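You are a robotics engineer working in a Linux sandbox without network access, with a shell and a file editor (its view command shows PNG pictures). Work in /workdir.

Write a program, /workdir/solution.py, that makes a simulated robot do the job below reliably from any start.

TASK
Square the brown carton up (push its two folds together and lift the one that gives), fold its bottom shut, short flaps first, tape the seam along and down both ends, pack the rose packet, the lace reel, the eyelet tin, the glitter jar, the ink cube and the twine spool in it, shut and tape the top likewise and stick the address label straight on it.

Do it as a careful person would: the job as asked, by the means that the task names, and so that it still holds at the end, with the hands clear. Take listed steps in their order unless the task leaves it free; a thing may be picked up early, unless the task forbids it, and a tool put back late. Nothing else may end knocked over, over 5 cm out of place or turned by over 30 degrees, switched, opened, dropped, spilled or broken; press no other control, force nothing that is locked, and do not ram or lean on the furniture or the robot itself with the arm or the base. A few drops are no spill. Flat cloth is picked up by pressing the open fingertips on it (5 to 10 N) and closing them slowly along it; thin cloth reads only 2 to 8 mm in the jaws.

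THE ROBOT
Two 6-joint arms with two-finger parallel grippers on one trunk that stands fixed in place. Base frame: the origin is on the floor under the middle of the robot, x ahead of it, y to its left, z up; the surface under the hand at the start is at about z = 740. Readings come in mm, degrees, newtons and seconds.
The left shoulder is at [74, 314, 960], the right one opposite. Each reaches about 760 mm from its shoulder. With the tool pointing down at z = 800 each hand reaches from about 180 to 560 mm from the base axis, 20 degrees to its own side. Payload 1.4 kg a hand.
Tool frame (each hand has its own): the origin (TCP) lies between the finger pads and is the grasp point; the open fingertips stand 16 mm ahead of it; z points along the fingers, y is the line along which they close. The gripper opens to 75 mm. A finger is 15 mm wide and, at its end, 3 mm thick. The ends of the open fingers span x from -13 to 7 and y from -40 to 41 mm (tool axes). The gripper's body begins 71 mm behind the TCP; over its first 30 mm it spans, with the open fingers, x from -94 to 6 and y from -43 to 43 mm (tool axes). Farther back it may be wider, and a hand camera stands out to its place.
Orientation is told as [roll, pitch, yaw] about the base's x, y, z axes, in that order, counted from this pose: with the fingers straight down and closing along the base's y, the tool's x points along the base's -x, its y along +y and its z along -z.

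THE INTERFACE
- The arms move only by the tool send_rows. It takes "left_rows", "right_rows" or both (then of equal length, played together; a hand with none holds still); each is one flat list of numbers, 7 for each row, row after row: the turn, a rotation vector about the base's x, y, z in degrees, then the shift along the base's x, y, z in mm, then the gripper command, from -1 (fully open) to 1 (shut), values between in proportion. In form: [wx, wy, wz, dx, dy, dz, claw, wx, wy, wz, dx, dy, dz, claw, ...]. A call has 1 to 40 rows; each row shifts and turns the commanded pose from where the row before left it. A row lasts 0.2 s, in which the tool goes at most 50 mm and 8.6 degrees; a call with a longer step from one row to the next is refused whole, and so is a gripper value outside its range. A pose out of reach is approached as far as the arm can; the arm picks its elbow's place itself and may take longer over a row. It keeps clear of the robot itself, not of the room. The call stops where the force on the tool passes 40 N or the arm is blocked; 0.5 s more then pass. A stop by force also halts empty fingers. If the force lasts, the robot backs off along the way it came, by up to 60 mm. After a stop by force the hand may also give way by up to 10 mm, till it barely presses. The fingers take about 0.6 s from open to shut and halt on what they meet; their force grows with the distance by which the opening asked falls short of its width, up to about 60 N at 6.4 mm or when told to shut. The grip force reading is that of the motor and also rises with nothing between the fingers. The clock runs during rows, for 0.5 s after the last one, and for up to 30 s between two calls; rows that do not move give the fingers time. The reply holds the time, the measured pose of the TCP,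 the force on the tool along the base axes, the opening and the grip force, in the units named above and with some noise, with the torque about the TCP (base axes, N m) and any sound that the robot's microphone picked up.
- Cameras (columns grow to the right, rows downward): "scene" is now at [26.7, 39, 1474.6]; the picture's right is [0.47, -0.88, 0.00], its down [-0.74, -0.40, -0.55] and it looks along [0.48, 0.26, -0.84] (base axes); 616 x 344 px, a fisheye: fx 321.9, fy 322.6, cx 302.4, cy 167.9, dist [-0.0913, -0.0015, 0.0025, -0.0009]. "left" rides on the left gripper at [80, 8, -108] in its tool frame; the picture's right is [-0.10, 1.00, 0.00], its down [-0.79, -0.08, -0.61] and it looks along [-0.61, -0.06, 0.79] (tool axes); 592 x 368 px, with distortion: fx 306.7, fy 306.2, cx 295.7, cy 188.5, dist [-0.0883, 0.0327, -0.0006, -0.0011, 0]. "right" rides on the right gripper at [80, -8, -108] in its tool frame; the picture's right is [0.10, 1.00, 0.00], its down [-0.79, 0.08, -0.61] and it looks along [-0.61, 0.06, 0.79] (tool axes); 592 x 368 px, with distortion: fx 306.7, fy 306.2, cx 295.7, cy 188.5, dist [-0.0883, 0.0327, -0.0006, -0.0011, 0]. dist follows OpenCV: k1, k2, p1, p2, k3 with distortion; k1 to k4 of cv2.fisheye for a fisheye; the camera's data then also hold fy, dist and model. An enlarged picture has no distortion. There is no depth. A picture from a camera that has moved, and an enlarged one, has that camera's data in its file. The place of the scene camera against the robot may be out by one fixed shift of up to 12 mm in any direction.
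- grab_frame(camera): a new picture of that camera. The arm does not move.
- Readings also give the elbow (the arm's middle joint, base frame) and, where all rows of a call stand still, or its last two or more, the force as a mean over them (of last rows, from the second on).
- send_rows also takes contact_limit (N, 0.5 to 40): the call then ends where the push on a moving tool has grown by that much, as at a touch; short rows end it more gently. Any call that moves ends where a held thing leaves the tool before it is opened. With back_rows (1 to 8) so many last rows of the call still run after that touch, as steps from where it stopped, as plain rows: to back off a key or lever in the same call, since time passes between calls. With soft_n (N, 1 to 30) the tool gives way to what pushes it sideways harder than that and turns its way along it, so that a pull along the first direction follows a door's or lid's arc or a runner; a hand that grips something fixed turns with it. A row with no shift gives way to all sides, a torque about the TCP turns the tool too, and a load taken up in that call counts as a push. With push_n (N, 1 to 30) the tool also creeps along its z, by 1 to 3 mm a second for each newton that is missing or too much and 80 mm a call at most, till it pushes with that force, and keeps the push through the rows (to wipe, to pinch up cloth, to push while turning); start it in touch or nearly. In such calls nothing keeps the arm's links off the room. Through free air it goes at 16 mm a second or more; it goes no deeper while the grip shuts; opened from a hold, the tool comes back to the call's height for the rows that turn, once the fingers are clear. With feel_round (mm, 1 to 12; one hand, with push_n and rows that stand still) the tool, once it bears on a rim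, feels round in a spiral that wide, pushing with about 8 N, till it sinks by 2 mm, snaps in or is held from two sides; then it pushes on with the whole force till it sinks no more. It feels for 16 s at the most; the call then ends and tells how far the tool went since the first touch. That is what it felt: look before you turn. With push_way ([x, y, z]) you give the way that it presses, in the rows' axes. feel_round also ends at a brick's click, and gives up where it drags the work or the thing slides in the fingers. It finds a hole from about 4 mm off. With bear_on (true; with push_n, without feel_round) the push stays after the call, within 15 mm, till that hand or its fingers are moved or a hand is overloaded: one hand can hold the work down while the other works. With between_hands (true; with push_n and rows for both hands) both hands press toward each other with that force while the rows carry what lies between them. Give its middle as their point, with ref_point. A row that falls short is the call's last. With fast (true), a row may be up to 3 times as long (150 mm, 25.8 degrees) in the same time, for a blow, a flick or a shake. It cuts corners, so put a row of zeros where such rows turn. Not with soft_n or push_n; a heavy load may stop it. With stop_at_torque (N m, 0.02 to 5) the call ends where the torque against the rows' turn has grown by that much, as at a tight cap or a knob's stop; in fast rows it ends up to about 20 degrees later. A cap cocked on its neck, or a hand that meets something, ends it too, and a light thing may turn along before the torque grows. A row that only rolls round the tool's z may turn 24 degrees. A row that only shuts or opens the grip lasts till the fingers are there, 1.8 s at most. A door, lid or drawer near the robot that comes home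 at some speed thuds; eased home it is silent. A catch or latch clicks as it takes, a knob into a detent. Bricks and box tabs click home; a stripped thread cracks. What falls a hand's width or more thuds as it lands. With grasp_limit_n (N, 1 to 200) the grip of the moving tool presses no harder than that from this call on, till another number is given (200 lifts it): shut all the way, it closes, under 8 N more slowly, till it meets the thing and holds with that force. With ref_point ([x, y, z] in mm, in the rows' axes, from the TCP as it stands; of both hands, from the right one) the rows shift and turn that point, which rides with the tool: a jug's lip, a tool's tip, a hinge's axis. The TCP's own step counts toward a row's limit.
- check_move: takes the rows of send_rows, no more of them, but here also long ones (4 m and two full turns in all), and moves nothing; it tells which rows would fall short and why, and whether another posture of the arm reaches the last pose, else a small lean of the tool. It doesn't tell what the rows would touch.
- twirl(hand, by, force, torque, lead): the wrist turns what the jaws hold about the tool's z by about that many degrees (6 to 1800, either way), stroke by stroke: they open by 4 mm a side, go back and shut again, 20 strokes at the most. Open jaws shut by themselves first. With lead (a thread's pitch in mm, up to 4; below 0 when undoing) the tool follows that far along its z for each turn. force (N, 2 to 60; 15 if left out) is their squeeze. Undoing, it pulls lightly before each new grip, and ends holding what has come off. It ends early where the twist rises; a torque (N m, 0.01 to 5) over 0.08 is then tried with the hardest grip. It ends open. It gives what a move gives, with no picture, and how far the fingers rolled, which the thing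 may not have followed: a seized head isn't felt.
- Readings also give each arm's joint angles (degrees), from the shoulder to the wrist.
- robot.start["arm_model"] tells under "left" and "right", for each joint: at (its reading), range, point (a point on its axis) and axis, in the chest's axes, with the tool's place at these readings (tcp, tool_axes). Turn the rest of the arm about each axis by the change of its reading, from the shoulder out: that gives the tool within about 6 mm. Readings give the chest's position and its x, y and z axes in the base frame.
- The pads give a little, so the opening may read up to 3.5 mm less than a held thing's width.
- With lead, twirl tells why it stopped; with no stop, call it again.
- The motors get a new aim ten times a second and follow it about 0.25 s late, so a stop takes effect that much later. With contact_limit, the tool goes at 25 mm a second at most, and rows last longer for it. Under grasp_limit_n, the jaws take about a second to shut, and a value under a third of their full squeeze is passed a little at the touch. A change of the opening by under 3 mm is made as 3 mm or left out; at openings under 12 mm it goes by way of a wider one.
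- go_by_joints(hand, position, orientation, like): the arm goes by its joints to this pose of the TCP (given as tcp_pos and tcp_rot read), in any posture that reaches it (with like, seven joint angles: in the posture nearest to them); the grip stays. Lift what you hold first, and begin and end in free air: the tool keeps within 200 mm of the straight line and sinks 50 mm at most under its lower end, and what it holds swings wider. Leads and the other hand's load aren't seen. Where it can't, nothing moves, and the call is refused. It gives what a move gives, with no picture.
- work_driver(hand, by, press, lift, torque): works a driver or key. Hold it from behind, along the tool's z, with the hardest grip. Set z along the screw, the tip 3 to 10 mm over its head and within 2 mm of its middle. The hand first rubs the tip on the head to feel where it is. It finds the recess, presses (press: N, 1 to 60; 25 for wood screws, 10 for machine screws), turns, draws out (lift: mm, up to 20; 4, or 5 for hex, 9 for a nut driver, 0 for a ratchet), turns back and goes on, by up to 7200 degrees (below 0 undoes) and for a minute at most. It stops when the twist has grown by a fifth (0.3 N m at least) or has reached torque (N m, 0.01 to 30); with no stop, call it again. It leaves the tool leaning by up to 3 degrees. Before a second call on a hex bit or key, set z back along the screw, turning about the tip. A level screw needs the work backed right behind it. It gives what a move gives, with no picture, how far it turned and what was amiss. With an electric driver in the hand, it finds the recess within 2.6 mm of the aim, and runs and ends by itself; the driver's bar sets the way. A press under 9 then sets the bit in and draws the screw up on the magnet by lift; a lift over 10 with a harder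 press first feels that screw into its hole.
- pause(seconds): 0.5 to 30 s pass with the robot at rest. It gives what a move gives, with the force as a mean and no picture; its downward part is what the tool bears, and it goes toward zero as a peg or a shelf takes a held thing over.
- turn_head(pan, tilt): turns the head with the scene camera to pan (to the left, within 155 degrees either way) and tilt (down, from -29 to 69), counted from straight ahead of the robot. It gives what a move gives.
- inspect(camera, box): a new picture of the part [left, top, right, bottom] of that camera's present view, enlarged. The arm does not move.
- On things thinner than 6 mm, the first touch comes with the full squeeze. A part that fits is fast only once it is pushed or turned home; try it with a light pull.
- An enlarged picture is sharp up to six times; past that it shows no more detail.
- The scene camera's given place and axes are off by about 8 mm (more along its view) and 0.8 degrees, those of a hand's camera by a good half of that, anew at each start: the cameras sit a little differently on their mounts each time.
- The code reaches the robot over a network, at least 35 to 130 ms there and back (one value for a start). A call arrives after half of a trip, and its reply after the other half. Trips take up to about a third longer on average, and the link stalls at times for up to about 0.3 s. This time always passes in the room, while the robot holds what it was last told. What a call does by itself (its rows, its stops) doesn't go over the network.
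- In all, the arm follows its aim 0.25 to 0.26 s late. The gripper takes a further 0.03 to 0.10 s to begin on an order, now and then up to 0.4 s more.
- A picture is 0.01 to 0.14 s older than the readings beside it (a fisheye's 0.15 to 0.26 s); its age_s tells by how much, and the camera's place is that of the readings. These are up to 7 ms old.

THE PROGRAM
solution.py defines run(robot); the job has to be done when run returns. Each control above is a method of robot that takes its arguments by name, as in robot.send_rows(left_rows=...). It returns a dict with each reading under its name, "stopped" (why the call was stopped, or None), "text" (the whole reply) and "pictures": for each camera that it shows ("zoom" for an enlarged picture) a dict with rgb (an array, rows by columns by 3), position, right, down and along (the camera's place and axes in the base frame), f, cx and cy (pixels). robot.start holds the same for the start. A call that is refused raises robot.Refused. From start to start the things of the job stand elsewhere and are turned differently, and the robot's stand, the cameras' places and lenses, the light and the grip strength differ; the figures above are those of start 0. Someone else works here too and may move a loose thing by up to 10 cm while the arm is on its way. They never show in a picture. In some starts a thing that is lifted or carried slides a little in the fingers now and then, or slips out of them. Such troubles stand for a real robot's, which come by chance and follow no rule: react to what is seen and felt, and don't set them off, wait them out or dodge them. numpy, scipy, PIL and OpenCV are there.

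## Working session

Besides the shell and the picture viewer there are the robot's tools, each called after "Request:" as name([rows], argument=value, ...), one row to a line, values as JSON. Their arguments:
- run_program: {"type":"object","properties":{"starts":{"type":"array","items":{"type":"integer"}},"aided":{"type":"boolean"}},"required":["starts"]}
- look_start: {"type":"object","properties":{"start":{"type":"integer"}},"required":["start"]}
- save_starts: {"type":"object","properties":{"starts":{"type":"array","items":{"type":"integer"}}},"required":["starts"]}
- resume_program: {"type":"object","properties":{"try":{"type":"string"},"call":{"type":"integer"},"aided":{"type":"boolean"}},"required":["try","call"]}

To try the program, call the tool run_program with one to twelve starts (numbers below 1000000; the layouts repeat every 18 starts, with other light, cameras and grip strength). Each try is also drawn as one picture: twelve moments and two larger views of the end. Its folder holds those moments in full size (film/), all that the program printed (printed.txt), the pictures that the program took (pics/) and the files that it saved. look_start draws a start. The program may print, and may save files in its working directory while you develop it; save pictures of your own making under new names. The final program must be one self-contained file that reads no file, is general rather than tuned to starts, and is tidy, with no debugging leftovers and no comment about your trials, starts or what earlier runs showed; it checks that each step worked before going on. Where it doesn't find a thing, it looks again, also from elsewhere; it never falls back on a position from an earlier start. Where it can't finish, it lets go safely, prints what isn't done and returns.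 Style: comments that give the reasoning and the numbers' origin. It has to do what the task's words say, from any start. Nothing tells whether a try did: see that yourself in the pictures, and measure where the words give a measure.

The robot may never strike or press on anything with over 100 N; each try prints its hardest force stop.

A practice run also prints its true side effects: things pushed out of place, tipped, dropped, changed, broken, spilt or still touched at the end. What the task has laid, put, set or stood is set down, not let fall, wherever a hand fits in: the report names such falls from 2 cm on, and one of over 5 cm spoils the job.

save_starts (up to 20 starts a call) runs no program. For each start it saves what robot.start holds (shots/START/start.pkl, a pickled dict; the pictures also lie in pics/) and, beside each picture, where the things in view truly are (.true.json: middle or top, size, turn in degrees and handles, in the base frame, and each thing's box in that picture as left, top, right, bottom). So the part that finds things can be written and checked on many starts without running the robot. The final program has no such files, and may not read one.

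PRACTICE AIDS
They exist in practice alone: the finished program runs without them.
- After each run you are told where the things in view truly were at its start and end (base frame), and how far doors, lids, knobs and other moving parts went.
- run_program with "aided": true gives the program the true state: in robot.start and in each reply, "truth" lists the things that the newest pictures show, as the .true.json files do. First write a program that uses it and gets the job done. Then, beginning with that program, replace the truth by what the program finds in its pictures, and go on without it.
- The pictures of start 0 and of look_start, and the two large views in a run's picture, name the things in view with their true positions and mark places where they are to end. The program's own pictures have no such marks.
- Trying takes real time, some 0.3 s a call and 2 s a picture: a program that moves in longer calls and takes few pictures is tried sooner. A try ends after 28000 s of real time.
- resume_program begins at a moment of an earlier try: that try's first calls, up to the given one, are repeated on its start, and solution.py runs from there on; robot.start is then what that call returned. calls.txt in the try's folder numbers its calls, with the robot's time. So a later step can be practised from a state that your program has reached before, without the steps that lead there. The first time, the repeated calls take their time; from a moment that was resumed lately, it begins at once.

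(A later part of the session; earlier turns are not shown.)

Request:
run_program(starts=[200,201,202,203,204,205,206,207,208,209,210,211])

```text
start 200: the program ran to its end; ended at 1608 s after 698 calls; force stops 0; side effects: none; picture: runs/113_start200/film.png
truly, at the start (base frame, mm): brown carton middle [441.0, -62.0, 742.0], turned -87.0 degrees; rose packet middle [486.0, 156.0, 757.0], turned -131.0 degrees; brown carton inside top [396.0, -64.0, 828.0], turned -87.0 degrees; lace reel middle [329.0, 250.0, 753.0], turned 83.0 degrees; eyelet tin middle [395.0, 327.0, 753.0], turned 15.0 degrees; glitter jar middle [681.0, 59.0, 759.0], turned -96.0 degrees; ink cube middle [653.0, 267.0, 752.0], turned -26.0 degrees; twine spool middle [568.0, 335.0, 759.0], turned -142.0 degrees; address label middle [751.0, -222.0, 815.0], turned -89.0 degrees; brown carton front bottom flap middle [347.0, -67.0, 742.0], turned to 0.0 degrees (shut 90.0, open 0.0); brown carton left bottom flap middle [349.0, -32.0, 749.0], turned to 0.0 degrees (shut 90.0, open 0.0); brown carton left wall middle [439.0, -27.0, 749.0], turned to 2.0 degrees (shut 90.0, open 0.0); brown carton back bottom flap middle [357.0, -237.0, 752.0], turned to 0.0 degrees (shut 90.0, open 0.0); brown carton back wall middle [450.0, -232.0, 752.0], turned to 178.0 degrees (shut 90.0, open 0.0); brown carton left top flap middle [528.0, -22.0, 749.0], turned to 0.0 degrees (shut 90.0, open 0.0); second stapler arm middle [466.0, 435.0, 781.0], turned to -0.0 degrees (shut 0.0, open 9.0)
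truly, at the end (base frame, mm): brown carton middle [403.0, -68.0, 792.0], turned 177.0 degrees; rose packet middle [410.0, -38.0, 763.0], turned 179.0 degrees; brown carton inside top [407.0, 18.0, 748.0], turned 177.0 degrees; lace reel middle [400.0, -15.0, 794.0], turned 92.0 degrees; eyelet tin middle [406.0, 62.0, 795.0], turned 5.0 degrees; glitter jar middle [395.0, 25.0, 763.0], turned -76.0 degrees; ink cube middle [444.0, 27.0, 759.0], turned -3.0 degrees; twine spool middle [411.0, 80.0, 762.0], turned -151.0 degrees; address label middle [405.0, -23.0, 845.0], turned -93.0 degrees; second stapler arm middle [466.0, 435.0, 781.0], turned to -0.0 degrees (shut 0.0, open 9.0); parcel tape roll middle [485.0, -640.0, 764.0], turned -90.0 degrees
truly, parts that move: brown carton front bottom flap turns from 90 (shut) to 0 (open) degrees: 0 at the start, -0.1 to 90.4 on the way, 90 at the end; brown carton left bottom flap turns from 90 (shut) to 0 (open) degrees: 0 at the start, 0 to 159.8 on the way, 89.7 at the end; brown carton left wall turns from 90 (shut) to 0 (open) degrees: 2 at the start, 2 to 135 on the way, 87.7 at the end; brown carton back bottom flap turns from 90 (shut) to 0 (open) degrees: 0 at the start, -12.6 to 90.4 on the way, 90 at the end; brown carton back wall turns from 90 (shut) to 0 (open) degrees: 178 at the start, 45 to 178 on the way, 92.3 at the end; brown carton left top flap turns from 90 (shut) to 0 (open) degrees: 0 at the start, 0 to 158.4 on the way, 96.3 at the end; second stapler arm turns from 0 (shut) to 9 (open) degrees: -0 at the start, -0 to -0 on the way, -0 at the end; brown carton front top flap turns from 90 (shut) to 0 (open) degrees: 0 at the start, 0 to 90.4 on the way, 90.3 at the end
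The carton is packed, taped and labelled.

start 201: the program ran to its end; ended at 1637 s after 724 calls; force stops 0; side effects: none; picture: runs/113_start201/film.png
truly, at the start (base frame, mm): brown carton middle [482.0, -10.0, 742.0], turned -78.0 degrees; rose packet middle [644.0, 306.0, 757.0], turned -168.0 degrees; brown carton inside top [438.0, -19.0, 828.0], turned -78.0 degrees; lace reel middle [320.0, 154.0, 753.0], turned 75.0 degrees; eyelet tin middle [519.0, 340.0, 753.0], turned 3.0 degrees; glitter jar middle [536.0, 244.0, 759.0], turned 102.0 degrees; ink cube middle [324.0, 275.0, 752.0], turned -83.0 degrees; twine spool middle [406.0, 250.0, 759.0], turned -80.0 degrees; brown carton left bottom flap middle [386.0, 6.0, 749.0], turned to 0.0 degrees (shut 90.0, open 0.0); brown carton front bottom flap middle [390.0, -30.0, 742.0], turned to 0.0 degrees (shut 90.0, open 0.0); second stapler arm middle [466.0, 435.0, 781.0], turned to -0.0 degrees (shut 0.0, open 9.0); stapler middle [465.0, 435.0, 756.0], turned -5.0 degrees; brown carton back bottom flap middle [426.0, -196.0, 752.0], turned to 0.0 degrees (shut 90.0, open 0.0); brown carton left wall middle [474.0, 24.0, 749.0], turned to 2.0 degrees (shut 90.0, open 0.0); brown carton back wall middle [517.0, -176.0, 752.0], turned to 178.0 degrees (shut 90.0, open 0.0); brown carton left top flap middle [562.0, 43.0, 749.0], turned to 0.0 degrees (shut 90.0, open 0.0)
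truly, at the end (base frame, mm): brown carton middle [407.0, -74.0, 792.0], turned 177.0 degrees; rose packet middle [411.0, -47.0, 764.0], turned 177.0 degrees; brown carton inside top [412.0, 12.0, 748.0], turned 177.0 degrees; lace reel middle [405.0, -21.0, 795.0], turned 117.0 degrees; eyelet tin middle [411.0, 44.0, 795.0], turned -6.0 degrees; glitter jar middle [398.0, 16.0, 763.0], turned 150.0 degrees; ink cube middle [446.0, 19.0, 759.0], turned -4.0 degrees; twine spool middle [415.0, 73.0, 762.0], turned -69.0 degrees; address label middle [411.0, -28.0, 845.0], turned -93.0 degrees; second stapler arm middle [466.0, 435.0, 781.0], turned to -0.0 degrees (shut 0.0, open 9.0); parcel tape roll middle [485.0, -640.0, 764.0], turned -90.0 degrees; stapler middle [465.0, 435.0, 756.0], turned -5.0 degrees
truly, parts that move: brown carton left bottom flap turns from 90 (shut) to 0 (open) degrees: 0 at the start, 0 to 157.9 on the way, 89.7 at the end; brown carton front bottom flap turns from 90 (shut) to 0 (open) degrees: 0 at the start, -0.1 to 90.4 on the way, 90 at the end; second stapler arm turns from 0 (shut) to 9 (open) degrees: -0 at the start, -0 to -0 on the way, -0 at the end; brown carton back bottom flap turns from 90 (shut) to 0 (open) degrees: 0 at the start, -12.3 to 90.4 on the way, 90 at the end; brown carton left wall turns from 90 (shut) to 0 (open) degrees: 2 at the start, 2 to 135 on the way, 87.7 at the end; brown carton back wall turns from 90 (shut) to 0 (open) degrees: 178 at the start, 45 to 178 on the way, 92.3 at the end; brown carton left top flap turns from 90 (shut) to 0 (open) degrees: 0 at the start, 0 to 157.7 on the way, 95.9 at the end; brown carton front top flap turns from 90 (shut) to 0 (open) degrees: 0 at the start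, 0 to 90.4 on the way, 90.3 at the end
At 1464 s: a move was cut short (out of reach).
The carton is packed, taped and labelled.

start 202: the program ran to its end; ended at 1650 s after 738 calls; force stops 0; side effects: none; picture: runs/113_start202/film.png
truly, at the start (base frame, mm): brown carton middle [413.0, -99.0, 742.0], turned -98.0 degrees; rose packet middle [594.0, -120.0, 757.0], turned -95.0 degrees; brown carton inside top [369.0, -94.0, 828.0], turned -98.0 degrees; lace reel middle [300.0, 111.0, 753.0], turned -5.0 degrees; eyelet tin middle [248.0, 195.0, 753.0], turned 177.0 degrees; glitter jar middle [523.0, 183.0, 759.0], turned -97.0 degrees; ink cube middle [386.0, 158.0, 752.0], turned -32.0 degrees; twine spool middle [528.0, 278.0, 759.0], turned 117.0 degrees; address label middle [626.0, -309.0, 815.0], turned -55.0 degrees; brown carton front bottom flap middle [320.0, -87.0, 742.0], turned to 0.0 degrees (shut 90.0, open 0.0); brown carton left bottom flap middle [329.0, -53.0, 749.0], turned to 0.0 degrees (shut 90.0, open 0.0); brown carton left wall middle [418.0, -65.0, 749.0], turned to 2.0 degrees (shut 90.0, open 0.0); brown carton back bottom flap middle [298.0, -255.0, 752.0], turned to 0.0 degrees (shut 90.0, open 0.0); brown carton back wall middle [391.0, -268.0, 752.0], turned to 178.0 degrees (shut 90.0, open 0.0); brown carton left top flap middle [507.0, -77.0, 749.0], turned to 0.0 degrees (shut 90.0, open 0.0); brown carton front top flap middle [506.0, -112.0, 742.0], turned to 0.0 degrees (shut 90.0, open 0.0)
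truly, at the end (base frame, mm): brown carton middle [390.0, -72.0, 792.0], turned 176.0 degrees; rose packet middle [392.0, -44.0, 764.0], turned 176.0 degrees; brown carton inside top [395.0, 15.0, 748.0], turned 176.0 degrees; lace reel middle [390.0, -10.0, 795.0], turned -67.0 degrees; eyelet tin middle [396.0, 54.0, 795.0], turned -128.0 degrees; glitter jar middle [378.0, 22.0, 763.0], turned -11.0 degrees; ink cube middle [430.0, 21.0, 759.0], turned -95.0 degrees; twine spool middle [401.0, 76.0, 762.0], turned 111.0 degrees; address label middle [396.0, -25.0, 845.0], turned -91.0 degrees; second stapler arm middle [416.0, 385.0, 781.0], turned to -0.0 degrees (shut 0.0, open 9.0); red tape gun middle [437.0, -521.0, 769.0], turned 1.0 degrees; parcel tape roll middle [435.0, -690.0, 764.0], turned -90.0 degrees; stapler middle [415.0, 385.0, 756.0], turned -5.0 degrees
truly, parts that move: brown carton front bottom flap turns from 90 (shut) to 0 (open) degrees: 0 at the start, -0.1 to 90.4 on the way, 90 at the end; brown carton left bottom flap turns from 90 (shut) to 0 (open) degrees: 0 at the start, 0 to 159 on the way, 89.7 at the end; brown carton left wall turns from 90 (shut) to 0 (open) degrees: 2 at the start, 2 to 135 on the way, 87.7 at the end; brown carton back bottom flap turns from 90 (shut) to 0 (open) degrees: 0 at the start, -12.9 to 90.4 on the way, 90 at the end; brown carton back wall turns from 90 (shut) to 0 (open) degrees: 178 at the start, 45 to 178 on the way, 92.3 at the end; brown carton left top flap turns from 90 (shut) to 0 (open) degrees: 0 at the start, 0 to 160.8 on the way, 97.8 at the end; brown carton front top flap turns from 90 (shut) to 0 (open) degrees: 0 at the start, 0 to 90.4 on the way, 90.3 at the end; second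 stapler arm turns from 0 (shut) to 9 (open) degrees: -0 at the start, -0 to -0 on the way, -0 at the end
The carton is packed, taped and labelled.

start 203: the program ran to its end; ended at 1611 s after 737 calls; force stops 0; side effects: none; picture: runs/113_start203/film.png
truly, at the start (base frame, mm): brown carton middle [382.0, -89.0, 742.0], turned -97.0 degrees; rose packet middle [446.0, 140.0, 757.0], turned 75.0 degrees; brown carton inside top [337.0, -84.0, 828.0], turned -97.0 degrees; lace reel middle [260.0, 131.0, 753.0], turned -15.0 degrees; eyelet tin middle [345.0, 174.0, 753.0], turned 109.0 degrees; glitter jar middle [508.0, 296.0, 759.0], turned -116.0 degrees; ink cube middle [610.0, 64.0, 752.0], turned 134.0 degrees; twine spool middle [527.0, 140.0, 759.0], turned 74.0 degrees; address label middle [630.0, -285.0, 815.0], turned -85.0 degrees; brown carton back wall middle [362.0, -258.0, 752.0], turned to 178.0 degrees (shut 90.0, open 0.0); brown carton back bottom flap middle [269.0, -247.0, 752.0], turned to 0.0 degrees (shut 90.0, open 0.0); second stapler arm middle [416.0, 385.0, 781.0], turned to -0.0 degrees (shut 0.0, open 9.0); brown carton left wall middle [386.0, -54.0, 749.0], turned to 2.0 degrees (shut 90.0, open 0.0); brown carton back top flap middle [455.0, -268.0, 752.0], turned to 0.0 degrees (shut 90.0, open 0.0); brown carton front bottom flap middle [288.0, -78.0, 742.0], turned to 0.0 degrees (shut 90.0, open 0.0); brown carton left bottom flap middle [296.0, -44.0, 749.0], turned to 0.0 degrees (shut 90.0, open 0.0)
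truly, at the end (base frame, mm): brown carton middle [417.0, -68.0, 792.0], turned 177.0 degrees; rose packet middle [419.0, -40.0, 764.0], turned 176.0 degrees; brown carton inside top [422.0, 18.0, 748.0], turned 177.0 degrees; lace reel middle [413.0, -12.0, 795.0], turned 41.0 degrees; eyelet tin middle [418.0, 52.0, 795.0], turned 102.0 degrees; glitter jar middle [406.0, 23.0, 763.0], turned -123.0 degrees; ink cube middle [453.0, 26.0, 759.0], turned -93.0 degrees; twine spool middle [425.0, 80.0, 762.0], turned 166.0 degrees; address label middle [420.0, -24.0, 845.0], turned -92.0 degrees; second stapler arm middle [416.0, 385.0, 781.0], turned to -0.0 degrees (shut 0.0, open 9.0); parcel tape roll middle [435.0, -690.0, 764.0], turned -90.0 degrees; stapler middle [415.0, 385.0, 756.0], turned -5.0 degrees
truly, parts that move: brown carton back wall turns from 90 (shut) to 0 (open) degrees: 178 at the start, 45 to 178 on the way, 92.3 at the end; brown carton back bottom flap turns from 90 (shut) to 0 (open) degrees: 0 at the start, -13 to 90.4 on the way, 90 at the end; second stapler arm turns from 0 (shut) to 9 (open) degrees: -0 at the start, -0 to -0 on the way, -0 at the end; brown carton left wall turns from 90 (shut) to 0 (open) degrees: 2 at the start, 2 to 135 on the way, 87.7 at the end; brown carton back top flap turns from 90 (shut) to 0 (open) degrees: 0 at the start, -0.4 to 90.4 on the way, 90.3 at the end; brown carton front bottom flap turns from 90 (shut) to 0 (open) degrees: 0 at the start, -0.1 to 90.4 on the way, 90 at the end; brown carton left bottom flap turns from 90 (shut) to 0 (open) degrees: 0 at the start, -0.1 to 157.5 on the way, 89.7 at the end; brown carton front top flap turns from 90 (shut) to 0 (open) degrees: 0 at the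 start, 0 to 90.4 on the way, 90.4 at the end
The carton is packed, taped and labelled.

start 204: the program ran to its end; ended at 815 s after 358 calls; force stops 0; side effects: none; picture: runs/113_start204/film.png
truly, at the start (base frame, mm): brown carton middle [355.0, -115.0, 742.0], turned -90.0 degrees; rose packet middle [360.0, 100.0, 757.0], turned -6.0 degrees; brown carton inside top [310.0, -115.0, 828.0], turned -90.0 degrees; lace reel middle [234.0, 88.0, 753.0], turned 13.0 degrees; eyelet tin middle [489.0, 259.0, 753.0], turned -52.0 degrees; glitter jar middle [280.0, 270.0, 759.0], turned -105.0 degrees; ink cube middle [384.0, 209.0, 752.0], turned 169.0 degrees; twine spool middle [565.0, 8.0, 759.0], turned 107.0 degrees; address label middle [590.0, -330.0, 815.0], turned -90.0 degrees; brown carton front bottom flap middle [261.0, -115.0, 742.0], turned to 0.0 degrees (shut 90.0, open 0.0); brown carton left bottom flap middle [265.0, -80.0, 749.0], turned to 0.0 degrees (shut 90.0, open 0.0); brown carton left wall middle [355.0, -80.0, 749.0], turned to 2.0 degrees (shut 90.0, open 0.0); brown carton back bottom flap middle [261.0, -285.0, 752.0], turned to 0.0 degrees (shut 90.0, open 0.0); brown carton back wall middle [355.0, -285.0, 752.0], turned to 178.0 degrees (shut 90.0, open 0.0); brown carton left top flap middle [445.0, -80.0, 749.0], turned to 0.0 degrees (shut 90.0, open 0.0); brown carton front top flap middle [449.0, -115.0, 742.0], turned to 0.0 degrees (shut 90.0, open 0.0)
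truly, at the end (base frame, mm): brown carton middle [390.0, -106.0, 876.0], turned 0.0 degrees; rose packet middle [231.0, 342.0, 757.0], turned 14.0 degrees; brown carton inside top [390.0, -19.0, 921.0], turned 0.0 degrees; lace reel middle [220.0, 208.0, 753.0], turned 20.0 degrees; eyelet tin middle [489.0, 259.0, 753.0], turned -52.0 degrees; glitter jar middle [280.0, 270.0, 759.0], turned -105.0 degrees; ink cube middle [314.0, 195.0, 752.0], turned 160.0 degrees; twine spool middle [519.0, 354.0, 759.0], turned 143.0 degrees; address label middle [590.0, -330.0, 815.0], turned -90.0 degrees; second stapler arm middle [366.0, 335.0, 781.0], turned to -0.0 degrees (shut 0.0, open 9.0); parcel tape roll middle [385.0, -740.0, 764.0], turned -90.0 degrees; stapler middle [365.0, 335.0, 756.0], turned -5.0 degrees
truly, parts that move: brown carton front bottom flap turns from 90 (shut) to 0 (open) degrees: 0 at the start, -0.5 to 90.4 on the way, 53.5 at the end; brown carton left bottom flap turns from 90 (shut) to 0 (open) degrees: 0 at the start, 0 to 157.8 on the way, 95.9 at the end; brown carton left wall turns from 90 (shut) to 0 (open) degrees: 2 at the start, 2 to 135 on the way, 88.1 at the end; brown carton back bottom flap turns from 90 (shut) to 0 (open) degrees: 0 at the start, -11.9 to 90.4 on the way, 53.4 at the end; brown carton back wall turns from 90 (shut) to 0 (open) degrees: 178 at the start, 45 to 178 on the way, 91.9 at the end; brown carton left top flap turns from 90 (shut) to 0 (open) degrees: 0 at the start, 0 to 2 on the way, 1.2 at the end; brown carton front top flap turns from 90 (shut) to 0 (open) degrees: 0 at the start, -0.1 to 1.2 on the way, 1.2 at the end; second stapler arm turns from 0 (shut) to 9 (open) degrees: -0 at the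 start, -0 to -0 on the way, -0 at the end
At 352 s: the carton does not open.
At 661 s: a move was cut short (stopped in row 3 (right hand): the held thing left the tool; the commanded pose is now the measured one).
At 768 s: the right arm was stopped on its way.
At 788 s: the tape gun lies where the hand gets no hold on it.
At 797 s: the tape gun lies where the hand gets no hold on it.
At 806 s: the tape gun lies where the hand gets no hold on it.
Giving up: the tape gun lies where the hand gets no hold on it.  Not done: shutting and taping the bottom, turning the carton over, packing the twine spool, packing the rose packet, packing the glitter jar, packing the ink cube, packing the eyelet tin, packing the lace reel, shutting and taping the top, putting the tape gun back, sticking the label on.

start 205: the program ran to its end; ended at 1779 s after 804 calls; force stops 0; side effects: none; picture: runs/113_start205/film.png
truly, at the start (base frame, mm): brown carton middle [348.0, 33.0, 742.0], turned -103.0 degrees; rose packet middle [570.0, 246.0, 757.0], turned -58.0 degrees; brown carton inside top [304.0, 43.0, 828.0], turned -103.0 degrees; lace reel middle [231.0, 281.0, 753.0], turned 134.0 degrees; eyelet tin middle [448.0, 249.0, 753.0], turned -124.0 degrees; glitter jar middle [577.0, 42.0, 759.0], turned -78.0 degrees; ink cube middle [542.0, -88.0, 752.0], turned -95.0 degrees; twine spool middle [353.0, 227.0, 759.0], turned 98.0 degrees; address label middle [575.0, -297.0, 815.0], turned -73.0 degrees; red tape gun middle [340.0, -432.0, 769.0], turned 5.0 degrees; brown carton left bottom flap middle [268.0, 87.0, 749.0], turned to 0.0 degrees (shut 90.0, open 0.0); brown carton left wall middle [356.0, 67.0, 749.0], turned to 2.0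 degrees (shut 90.0, open 0.0); brown carton front bottom flap middle [256.0, 54.0, 742.0], turned to 0.0 degrees (shut 90.0, open 0.0); second stapler arm middle [366.0, 385.0, 781.0], turned to -0.0 degrees (shut 0.0, open 9.0); brown carton left top flap middle [443.0, 47.0, 749.0], turned to 0.0 degrees (shut 90.0, open 0.0); brown carton front top flap middle [439.0, 12.0, 742.0], turned to 0.0 degrees (shut 90.0, open 0.0)
truly, at the end (base frame, mm): brown carton middle [395.0, -64.0, 792.0], turned 179.0 degrees; rose packet middle [402.0, -28.0, 763.0], turned 2.0 degrees; brown carton inside top [397.0, 23.0, 748.0], turned 179.0 degrees; lace reel middle [389.0, -3.0, 794.0], turned 124.0 degrees; eyelet tin middle [396.0, 63.0, 795.0], turned -75.0 degrees; glitter jar middle [385.0, 33.0, 763.0], turned -83.0 degrees; ink cube middle [432.0, 38.0, 759.0], turned -2.0 degrees; twine spool middle [395.0, 85.0, 762.0], turned 133.0 degrees; address label middle [396.0, -19.0, 845.0], turned -92.0 degrees; red tape gun middle [345.0, -434.0, 769.0], turned 4.0 degrees; second stapler arm middle [366.0, 385.0, 781.0], turned to -0.0 degrees (shut 0.0, open 9.0); parcel tape roll middle [385.0, -690.0, 764.0], turned -90.0 degrees; stapler middle [365.0, 385.0, 756.0], turned -5.0 degrees
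truly, parts that move: brown carton left bottom flap turns from 90 (shut) to 0 (open) degrees: 0 at the start, 0 to 160 on the way, 89.7 at the end; brown carton left wall turns from 90 (shut) to 0 (open) degrees: 2 at the start, 2 to 135 on the way, 87.7 at the end; brown carton front bottom flap turns from 90 (shut) to 0 (open) degrees: 0 at the start, -0.1 to 90.4 on the way, 90 at the end; second stapler arm turns from 0 (shut) to 9 (open) degrees: -0 at the start, -0 to -0 on the way, -0 at the end; brown carton left top flap turns from 90 (shut) to 0 (open) degrees: 0 at the start, 0 to 160.9 on the way, 97.8 at the end; brown carton front top flap turns from 90 (shut) to 0 (open) degrees: 0 at the start, 0 to 90.5 on the way, 90.3 at the end; brown carton right wall turns from 90 (shut) to 0 (open) degrees: 2 at the start, 2 to 94.1 on the way, 87.7 at the end; brown carton right top flap turns from 90 (shut) to 0 (open) degrees: -0 at the start, -0 to 160.7 on the way, 97.7 at the end
The carton is packed, taped and labelled.

start 206: the program ran to its end; ended at 823 s after 366 calls; force stops 0; side effects: none; picture: runs/113_start206/film.png
truly, at the start (base frame, mm): rose packet middle [439.0, 13.0, 757.0], turned 17.0 degrees; brown carton inside top [399.0, -180.0, 828.0], turned -106.0 degrees; lace reel middle [314.0, 35.0, 753.0], turned 154.0 degrees; eyelet tin middle [280.0, 141.0, 753.0], turned 138.0 degrees; glitter jar middle [381.0, 131.0, 759.0], turned 12.0 degrees; ink cube middle [624.0, -254.0, 752.0], turned 113.0 degrees; twine spool middle [541.0, -8.0, 759.0], turned -46.0 degrees; address label middle [657.0, -388.0, 815.0], turned -104.0 degrees; brown carton back bottom flap middle [304.0, -329.0, 752.0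], turned to 0.0 degrees (shut 90.0, open 0.0); brown carton front bottom flap middle [352.0, -166.0, 742.0], turned to 0.0 degrees (shut 90.0, open 0.0); brown carton left bottom flap middle [366.0, -134.0, 749.0], turned to 0.0 degrees (shut 90.0, open 0.0); brown carton back wall middle [394.0, -356.0, 752.0], turned to 178.0 degrees (shut 90.0, open 0.0); brown carton left wall middle [452.0, -159.0, 749.0], turned to 2.0 degrees (shut 90.0, open 0.0); brown carton back top flap middle [484.0, -382.0, 752.0], turned to 0.0 degrees (shut 90.0, open 0.0); brown carton front top flap middle [532.0, -219.0, 742.0], turned to 0.0 degrees (shut 90.0, open 0.0); brown carton left top flap middle [538.0, -184.0, 749.0], turned to 0.0 degrees (shut 90.0, open 0.0)
truly, at the end (base frame, mm): brown carton middle [394.0, -137.0, 876.0], turned -1.0 degrees; rose packet middle [518.0, 213.0, 757.0], turned -11.0 degrees; brown carton inside top [395.0, -51.0, 921.0], turned -1.0 degrees; lace reel middle [247.0, 313.0, 753.0], turned 144.0 degrees; eyelet tin middle [280.0, 141.0, 753.0], turned 138.0 degrees; glitter jar middle [425.0, 220.0, 759.0], turned -2.0 degrees; ink cube middle [281.0, 233.0, 752.0], turned 158.0 degrees; twine spool middle [344.0, 199.0, 759.0], turned -20.0 degrees; address label middle [657.0, -388.0, 815.0], turned -104.0 degrees
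truly, parts that move: brown carton back bottom flap turns from 90 (shut) to 0 (open) degrees: 0 at the start, -12.6 to 90.4 on the way, 53.4 at the end; brown carton front bottom flap turns from 90 (shut) to 0 (open) degrees: 0 at the start, -0.1 to 90.4 on the way, 53.5 at the end; brown carton left bottom flap turns from 90 (shut) to 0 (open) degrees: 0 at the start, -0.1 to 157.8 on the way, 95.9 at the end; brown carton back wall turns from 90 (shut) to 0 (open) degrees: 178 at the start, 45 to 178 on the way, 91.4 at the end; brown carton left wall turns from 90 (shut) to 0 (open) degrees: 2 at the start, 2 to 135 on the way, 88.6 at the end; brown carton back top flap turns from 90 (shut) to 0 (open) degrees: 0 at the start, 0 to 0.5 on the way, 0.5 at the end; brown carton front top flap turns from 90 (shut) to 0 (open) degrees: 0 at the start, 0 to 1.1 on the way, 1.1 at the end; brown carton left top flap turns from 90 (shut) to 0 (open) degrees: 0 at the start, 0 to 2 on the way, 1.2 at the end
At 769 s: the right arm was stopped on its way.
At 791 s: the tape gun is not to be seen.
At 799 s: the tape gun is not to be seen.
At 807 s: the tape gun is not to be seen.
At 815 s: the tape gun is not to be seen.
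Giving up: the tape gun is not to be seen.  Not done: shutting and taping the bottom, turning the carton over, packing the twine spool, packing the rose packet, packing the glitter jar, packing the ink cube, packing the eyelet tin, packing the lace reel, shutting and taping the top, putting the tape gun back, sticking the label on.

start 207: the program ran to its end; ended at 1660 s after 744 calls; force stops 0; side effects: none; picture: runs/113_start207/film.png
truly, at the start (base frame, mm): brown carton middle [393.0, -145.0, 742.0], turned -90.0 degrees; rose packet middle [450.0, 200.0, 757.0], turned -73.0 degrees; brown carton inside top [349.0, -145.0, 828.0], turned -90.0 degrees; lace reel middle [480.0, 57.0, 753.0], turned -19.0 degrees; eyelet tin middle [279.0, 167.0, 753.0], turned 169.0 degrees; glitter jar middle [306.0, 280.0, 759.0], turned 136.0 degrees; ink cube middle [634.0, -133.0, 752.0], turned 179.0 degrees; twine spool middle [589.0, -19.0, 759.0], turned -25.0 degrees; address label middle [603.0, -312.0, 815.0], turned -77.0 degrees; brown carton left bottom flap middle [303.0, -110.0, 749.0], turned to 0.0 degrees (shut 90.0, open 0.0); second stapler arm middle [416.0, 385.0, 781.0], turned to -0.0 degrees (shut 0.0, open 9.0); brown carton front bottom flap middle [300.0, -145.0, 742.0], turned to 0.0 degrees (shut 90.0, open 0.0); brown carton left wall middle [393.0, -110.0, 749.0], turned to 2.0 degrees (shut 90.0, open 0.0); stapler middle [415.0, 385.0, 756.0], turned -5.0 degrees; brown carton back bottom flap middle [300.0, -315.0, 752.0], turned to 0.0 degrees (shut 90.0, open 0.0); brown carton back wall middle [393.0, -315.0, 752.0], turned to 178.0 degrees (shut 90.0, open 0.0)
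truly, at the end (base frame, mm): brown carton middle [387.0, -65.0, 792.0], turned 177.0 degrees; rose packet middle [391.0, -33.0, 764.0], turned -2.0 degrees; brown carton inside top [392.0, 22.0, 748.0], turned 177.0 degrees; lace reel middle [388.0, -1.0, 795.0], turned -38.0 degrees; eyelet tin middle [391.0, 67.0, 795.0], turned 135.0 degrees; glitter jar middle [382.0, 35.0, 763.0], turned 138.0 degrees; ink cube middle [430.0, 36.0, 759.0], turned -93.0 degrees; twine spool middle [393.0, 83.0, 762.0], turned 58.0 degrees; address label middle [393.0, -21.0, 845.0], turned -92.0 degrees; second stapler arm middle [416.0, 385.0, 781.0], turned to -0.0 degrees (shut 0.0, open 9.0); red tape gun middle [406.0, -501.0, 769.0], turned -5.0 degrees; parcel tape roll middle [435.0, -690.0, 764.0], turned -90.0 degrees; stapler middle [415.0, 385.0, 756.0], turned -5.0 degrees
truly, parts that move: brown carton left bottom flap turns from 90 (shut) to 0 (open) degrees: 0 at the start, 0 to 158.7 on the way, 89.7 at the end; second stapler arm turns from 0 (shut) to 9 (open) degrees: -0 at the start, -0 to -0 on the way, -0 at the end; brown carton front bottom flap turns from 90 (shut) to 0 (open) degrees: 0 at the start, -0.1 to 90.4 on the way, 90 at the end; brown carton left wall turns from 90 (shut) to 0 (open) degrees: 2 at the start, 2 to 135 on the way, 87.7 at the end; brown carton back bottom flap turns from 90 (shut) to 0 (open) degrees: 0 at the start, -12.5 to 90.4 on the way, 90 at the end; brown carton back wall turns from 90 (shut) to 0 (open) degrees: 178 at the start, 45 to 178 on the way, 92.3 at the end; brown carton left top flap turns from 90 (shut) to 0 (open) degrees: 0 at the start, 0 to 161 on the way, 97.9 at the end; brown carton front top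 flap turns from 90 (shut) to 0 (open) degrees: 0 at the start, 0 to 90.5 on the way, 90.4 at the end
The carton is packed, taped and labelled.

start 208: the program ran to its end; ended at 1768 s after 826 calls; force stops 0; side effects: none; picture: runs/113_start208/film.png
truly, at the start (base frame, mm): brown carton middle [432.0, -135.0, 742.0], turned -111.0 degrees; rose packet middle [452.0, 77.0, 757.0], turned -31.0 degrees; brown carton inside top [391.0, -119.0, 828.0], turned -111.0 degrees; lace reel middle [282.0, 84.0, 753.0], turned 2.0 degrees; eyelet tin middle [553.0, 292.0, 753.0], turned 52.0 degrees; glitter jar middle [267.0, 237.0, 759.0], turned -160.0 degrees; ink cube middle [574.0, 18.0, 752.0], turned 120.0 degrees; twine spool middle [547.0, 154.0, 759.0], turned -22.0 degrees; brown carton front bottom flap middle [345.0, -102.0, 742.0], turned to 0.0 degrees (shut 90.0, open 0.0); brown carton left bottom flap middle [361.0, -70.0, 749.0], turned to 0.0 degrees (shut 90.0, open 0.0); brown carton back bottom flap middle [284.0, -260.0, 752.0], turned to 0.0 degrees (shut 90.0, open 0.0); brown carton left wall middle [445.0, -103.0, 749.0], turned to 2.0 degrees (shut 90.0, open 0.0); brown carton back wall middle [371.0, -294.0, 752.0], turned to 178.0 degrees (shut 90.0, open 0.0); second stapler arm middle [416.0, 335.0, 781.0], turned to -0.0 degrees (shut 0.0, open 9.0); stapler middle [415.0, 335.0, 756.0], turned -5.0 degrees; brown carton front top flap middle [520.0, -169.0, 742.0], turned to 0.0 degrees (shut 90.0, open 0.0)
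truly, at the end (base frame, mm): brown carton middle [414.0, -46.0, 792.0], turned -179.0 degrees; rose packet middle [414.0, -18.0, 764.0], turned 1.0 degrees; brown carton inside top [413.0, 41.0, 748.0], turned -179.0 degrees; lace reel middle [404.0, 11.0, 795.0], turned 46.0 degrees; eyelet tin middle [403.0, 76.0, 795.0], turned 142.0 degrees; glitter jar middle [398.0, 46.0, 763.0], turned -144.0 degrees; ink cube middle [446.0, 52.0, 759.0], turned -90.0 degrees; twine spool middle [407.0, 103.0, 762.0], turned -64.0 degrees; address label middle [413.0, -4.0, 845.0], turned -89.0 degrees; red tape gun middle [452.0, -543.0, 769.0], turned 27.0 degrees; parcel tape roll middle [435.0, -740.0, 764.0], turned -90.0 degrees; second stapler arm middle [416.0, 335.0, 781.0], turned to -0.0 degrees (shut 0.0, open 9.0)
truly, parts that move: brown carton front bottom flap turns from 90 (shut) to 0 (open) degrees: 0 at the start, -0.1 to 90.4 on the way, 90 at the end; brown carton left bottom flap turns from 90 (shut) to 0 (open) degrees: 0 at the start, 0 to 158.5 on the way, 89.7 at the end; brown carton back bottom flap turns from 90 (shut) to 0 (open) degrees: 0 at the start, -12.3 to 90.4 on the way, 90 at the end; brown carton left wall turns from 90 (shut) to 0 (open) degrees: 2 at the start, 2 to 135 on the way, 87.7 at the end; brown carton back wall turns from 90 (shut) to 0 (open) degrees: 178 at the start, 45 to 178 on the way, 92.3 at the end; second stapler arm turns from 0 (shut) to 9 (open) degrees: -0 at the start, -0 to -0 on the way, -0 at the end; brown carton front top flap turns from 90 (shut) to 0 (open) degrees: 0 at the start, -0.3 to 90.4 on the way, 90.3 at the end; brown carton left top flap turns from 90 (shut) to 0 (open) degrees: 0 at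 the start, 0 to 156 on the way, 94.8 at the end
At 404 s: the flat carton could not be slid into place.
The carton is packed, taped and labelled.

start 209: the program ran to its end; ended at 1686 s after 753 calls; force stops 0; side effects: none; picture: runs/113_start209/film.png
truly, at the start (base frame, mm): brown carton middle [443.0, 57.0, 742.0], turned -103.0 degrees; rose packet middle [652.0, 161.0, 757.0], turned 89.0 degrees; brown carton inside top [399.0, 66.0, 828.0], turned -103.0 degrees; lace reel middle [484.0, 319.0, 753.0], turned 60.0 degrees; eyelet tin middle [329.0, 282.0, 753.0], turned -167.0 degrees; glitter jar middle [486.0, 235.0, 759.0], turned 110.0 degrees; ink cube middle [664.0, 12.0, 752.0], turned 163.0 degrees; twine spool middle [613.0, 270.0, 759.0], turned -22.0 degrees; address label middle [748.0, -164.0, 815.0], turned -88.0 degrees; brown carton back bottom flap middle [314.0, -89.0, 752.0], turned to 0.0 degrees (shut 90.0, open 0.0); brown carton back wall middle [406.0, -109.0, 752.0], turned to 178.0 degrees (shut 90.0, open 0.0); brown carton front bottom flap middle [351.0, 77.0, 742.0], turned to 0.0 degrees (shut 90.0, open 0.0); brown carton back top flap middle [498.0, -130.0, 752.0], turned to 0.0 degrees (shut 90.0, open 0.0); brown carton left bottom flap middle [363.0, 110.0, 749.0], turned to 0.0 degrees (shut 90.0, open 0.0); brown carton left wall middle [450.0, 91.0, 749.0], turned to 2.0 degrees (shut 90.0, open 0.0); brown carton front top flap middle [534.0, 36.0, 742.0], turned to 0.0 degrees (shut 90.0, open 0.0)
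truly, at the end (base frame, mm): brown carton middle [402.0, -66.0, 792.0], turned 177.0 degrees; rose packet middle [400.0, -38.0, 764.0], turned 177.0 degrees; lace reel middle [397.0, -12.0, 795.0], turned 58.0 degrees; eyelet tin middle [400.0, 53.0, 795.0], turned -165.0 degrees; glitter jar middle [391.0, 24.0, 763.0], turned 114.0 degrees; ink cube middle [438.0, 29.0, 759.0], turned 87.0 degrees; twine spool middle [410.0, 82.0, 762.0], turned -15.0 degrees; address label middle [402.0, -23.0, 845.0], turned -93.0 degrees; second stapler arm middle [467.0, 485.0, 781.0], turned to -0.0 degrees (shut 0.0, open 9.0); parcel tape roll middle [485.0, -590.0, 764.0], turned -90.0 degrees; stapler middle [465.0, 485.0, 756.0], turned -5.0 degrees
truly, parts that move: brown carton back bottom flap turns from 90 (shut) to 0 (open) degrees: 0 at the start, -10.9 to 90.4 on the way, 90 at the end; brown carton back wall turns from 90 (shut) to 0 (open) degrees: 178 at the start, 45 to 178 on the way, 92.3 at the end; brown carton front bottom flap turns from 90 (shut) to 0 (open) degrees: 0 at the start, -0.1 to 90.4 on the way, 90 at the end; brown carton back top flap turns from 90 (shut) to 0 (open) degrees: 0 at the start, -0.6 to 90.5 on the way, 90.4 at the end; brown carton left bottom flap turns from 90 (shut) to 0 (open) degrees: 0 at the start, 0 to 159.2 on the way, 89.7 at the end; brown carton left wall turns from 90 (shut) to 0 (open) degrees: 2 at the start, 2 to 128 on the way, 87.7 at the end; brown carton front top flap turns from 90 (shut) to 0 (open) degrees: 0 at the start, 0 to 90.4 on the way, 90.3 at the end; second stapler arm turns from 0 (shut) to 9 (open) degrees: -0 at the start, -0 to -0 on the way, -0 at the end
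The carton is packed, taped and labelled.

start 210: the program ran to its end; ended at 1631 s after 751 calls; force stops 0; side effects: none; picture: runs/113_start210/film.png
truly, at the start (base frame, mm): brown carton middle [477.0, -98.0, 742.0], turned -77.0 degrees; rose packet middle [469.0, 298.0, 757.0], turned -152.0 degrees; brown carton inside top [434.0, -109.0, 828.0], turned -77.0 degrees; lace reel middle [269.0, 55.0, 753.0], turned -116.0 degrees; eyelet tin middle [377.0, 127.0, 753.0], turned 112.0 degrees; glitter jar middle [623.0, 184.0, 759.0], turned 4.0 degrees; ink cube middle [506.0, 111.0, 752.0], turned -114.0 degrees; twine spool middle [322.0, 236.0, 759.0], turned -40.0 degrees; brown carton left bottom flap middle [382.0, -85.0, 749.0], turned to 0.0 degrees (shut 90.0, open 0.0); brown carton front bottom flap middle [386.0, -120.0, 742.0], turned to 0.0 degrees (shut 90.0, open 0.0); second stapler arm middle [416.0, 385.0, 781.0], turned to -0.0 degrees (shut 0.0, open 9.0); brown carton left wall middle [469.0, -64.0, 749.0], turned to 2.0 degrees (shut 90.0, open 0.0); brown carton back bottom flap middle [425.0, -285.0, 752.0], turned to 0.0 degrees (shut 90.0, open 0.0); stapler middle [415.0, 385.0, 756.0], turned -5.0 degrees; brown carton back wall middle [516.0, -264.0, 752.0], turned to 178.0 degrees (shut 90.0, open 0.0); brown carton left top flap middle [557.0, -44.0, 749.0], turned to 0.0 degrees (shut 90.0, open 0.0)
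truly, at the end (base frame, mm): brown carton middle [403.0, -70.0, 792.0], turned 177.0 degrees; rose packet middle [405.0, -42.0, 764.0], turned 177.0 degrees; brown carton inside top [408.0, 16.0, 748.0], turned 177.0 degrees; lace reel middle [399.0, -15.0, 795.0], turned 171.0 degrees; eyelet tin middle [405.0, 56.0, 795.0], turned 137.0 degrees; glitter jar middle [395.0, 21.0, 763.0], turned 13.0 degrees; ink cube middle [443.0, 25.0, 759.0], turned 87.0 degrees; twine spool middle [412.0, 78.0, 762.0], turned -32.0 degrees; address label middle [407.0, -24.0, 845.0], turned -93.0 degrees; second stapler arm middle [416.0, 385.0, 781.0], turned to -0.0 degrees (shut 0.0, open 9.0); parcel tape roll middle [435.0, -690.0, 764.0], turned -90.0 degrees; stapler middle [415.0, 385.0, 756.0], turned -5.0 degrees
truly, parts that move: brown carton left bottom flap turns from 90 (shut) to 0 (open) degrees: 0 at the start, -0.1 to 158.6 on the way, 89.7 at the end; brown carton front bottom flap turns from 90 (shut) to 0 (open) degrees: 0 at the start, -0.1 to 90.4 on the way, 90 at the end; second stapler arm turns from 0 (shut) to 9 (open) degrees: -0 at the start, -0 to -0 on the way, -0 at the end; brown carton left wall turns from 90 (shut) to 0 (open) degrees: 2 at the start, 2 to 135 on the way, 87.8 at the end; brown carton back bottom flap turns from 90 (shut) to 0 (open) degrees: 0 at the start, -12.9 to 90.5 on the way, 90 at the end; brown carton back wall turns from 90 (shut) to 0 (open) degrees: 178 at the start, 45 to 178 on the way, 92.2 at the end; brown carton left top flap turns from 90 (shut) to 0 (open) degrees: 0 at the start, 0 to 155.9 on the way, 94.7 at the end; brown carton front top flap turns from 90 (shut) to 0 (open) degrees: 0 at the start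, -0.6 to 90.4 on the way, 90.3 at the end
The carton is packed, taped and labelled.

start 211: the program ran to its end; ended at 1638 s after 754 calls; force stops 0; side effects: none; picture: runs/113_start211/film.png
truly, at the start (base frame, mm): brown carton middle [344.0, -85.0, 742.0], turned -64.0 degrees; rose packet middle [613.0, 82.0, 757.0], turned 166.0 degrees; brown carton inside top [303.0, -104.0, 828.0], turned -64.0 degrees; lace reel middle [480.0, 117.0, 753.0], turned -92.0 degrees; eyelet tin middle [324.0, 312.0, 753.0], turned 0.0 degrees; glitter jar middle [335.0, 172.0, 759.0], turned -100.0 degrees; ink cube middle [404.0, 299.0, 752.0], turned 85.0 degrees; twine spool middle [460.0, 210.0, 759.0], turned -22.0 degrees; address label middle [653.0, -276.0, 815.0], turned -93.0 degrees; brown carton left bottom flap middle [247.0, -92.0, 749.0], turned to 0.0 degrees (shut 90.0, open 0.0); brown carton left wall middle [328.0, -53.0, 749.0], turned to 2.0 degrees (shut 90.0, open 0.0); brown carton front bottom flap middle [259.0, -126.0, 742.0], turned to 0.0 degrees (shut 90.0, open 0.0); brown carton left top flap middle [409.0, -14.0, 749.0], turned to 0.0 degrees (shut 90.0, open 0.0); brown carton front top flap middle [428.0, -44.0, 742.0], turned to 0.0 degrees (shut 90.0, open 0.0); brown carton back bottom flap middle [333.0, -279.0, 752.0], turned to 0.0 degrees (shut 90.0, open 0.0); brown carton back wall middle [417.0, -238.0, 752.0], turned to 178.0 degrees (shut 90.0, open 0.0)
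truly, at the end (base frame, mm): brown carton middle [394.0, -54.0, 792.0], turned 179.0 degrees; rose packet middle [394.0, -26.0, 764.0], turned 179.0 degrees; brown carton inside top [395.0, 33.0, 748.0], turned 179.0 degrees; lace reel middle [388.0, 1.0, 795.0], turned -26.0 degrees; eyelet tin middle [391.0, 67.0, 795.0], turned -66.0 degrees; glitter jar middle [382.0, 39.0, 763.0], turned -122.0 degrees; ink cube middle [430.0, 43.0, 759.0], turned 88.0 degrees; twine spool middle [392.0, 95.0, 762.0], turned 7.0 degrees; address label middle [396.0, -12.0, 845.0], turned -91.0 degrees; parcel tape roll middle [435.0, -690.0, 764.0], turned -90.0 degrees; second stapler arm middle [416.0, 385.0, 781.0], turned to -0.0 degrees (shut 0.0, open 9.0); red tape gun middle [465.0, -501.0, 769.0], turned 4.0 degrees
truly, parts that move: brown carton left bottom flap turns from 90 (shut) to 0 (open) degrees: 0 at the start, -0.1 to 154.6 on the way, 89.7 at the end; brown carton left wall turns from 90 (shut) to 0 (open) degrees: 2 at the start, 2 to 135 on the way, 87.7 at the end; brown carton front bottom flap turns from 90 (shut) to 0 (open) degrees: 0 at the start, -0.1 to 90.4 on the way, 90 at the end; brown carton left top flap turns from 90 (shut) to 0 (open) degrees: 0 at the start, 0 to 158.1 on the way, 96 at the end; brown carton front top flap turns from 90 (shut) to 0 (open) degrees: 0 at the start, -0.4 to 90.4 on the way, 90.3 at the end; brown carton back bottom flap turns from 90 (shut) to 0 (open) degrees: 0 at the start, -13 to 90.4 on the way, 90 at the end; brown carton back wall turns from 90 (shut) to 0 (open) degrees: 178 at the start, 45 to 178 on the way, 92.3 at the end; second stapler arm turns from 0 (shut) to 9 (open) degrees: -0 at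 the start, -0 to -0 on the way, -0 at the end
The carton is packed, taped and labelled.
```

```bash
cd /workdir; cp solution.py dev2/sol_113.py.txt; ls runs/113_start204 runs/113_start204/pics | tail -30; cat runs/113_start204/printed.txt; tail -40 runs/113_start204/calls.txt | cut -c1-220
```

```text
359_zoom.json
359_zoom.png
371_right.json
371_right.png
377_right.json
377_right.png
387_zoom.json
387_zoom.png
388_zoom.json
388_zoom.png
389_zoom.json
389_zoom.png
390_zoom.json
390_zoom.png
393_zoom.json
393_zoom.png
394_zoom.json
394_zoom.png
395_zoom.json
395_zoom.png
396_zoom.json
396_zoom.png
398_zoom.json
398_zoom.png
399_zoom.json
399_zoom.png
400_zoom.json
400_zoom.png
401_zoom.json
401_zoom.png
At 352 s: the carton does not open.
At 661 s: a move was cut short (stopped in row 3 (right hand): the held thing left the tool; the commanded pose is now the measured one).
At 768 s: the right arm was stopped on its way.
At 788 s: the tape gun lies where the hand gets no hold on it.
At 797 s: the tape gun lies where the hand gets no hold on it.
At 806 s: the tape gun lies where the hand gets no hold on it.
Giving up: the tape gun lies where the hand gets no hold on it.  Not done: shutting and taping the bottom, turning the carton over, packing the twine spool, packing the rose packet, packing the glitter jar, packing the ink cube, packing the eyelet tin, packing the lace reel, shutting and taping the top, putting the tape gun back, sticking the label on.
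319 724.9 s send_rows
320 729.1 s send_rows
321 733.3 s send_rows
322 735.6 s send_rows
323 738.0 s send_rows
324 743.4 s send_rows
325 745.0 s send_rows
326 746.8 s send_rows
327 751.3 s send_rows
328 751.4 s grab_frame
329 754.9 s send_rows
330 755.7 s send_rows
331 757.2 s send_rows
332 758.0 s send_rows
333 760.2 s send_rows
334 760.3 s grab_frame
335 763.1 s send_rows
336 768.0 s send_rows
337 770.6 s pause
338 773.8 s send_rows
339 778.0 s send_rows
340 783.0 s send_rows
341 783.8 s go_by_joints
342 787.5 s send_rows
343 788.3 s go_by_joints
344 788.4 s inspect
345 788.5 s inspect
346 788.6 s inspect
347 788.6 s inspect
348 797.2 s pause
349 797.3 s inspect
350 797.4 s inspect
351 797.5 s inspect
352 797.6 s inspect
353 806.4 s pause
354 806.4 s inspect
355 806.5 s inspect
356 806.6 s inspect
357 806.7 s inspect
358 815.2 s pause
```

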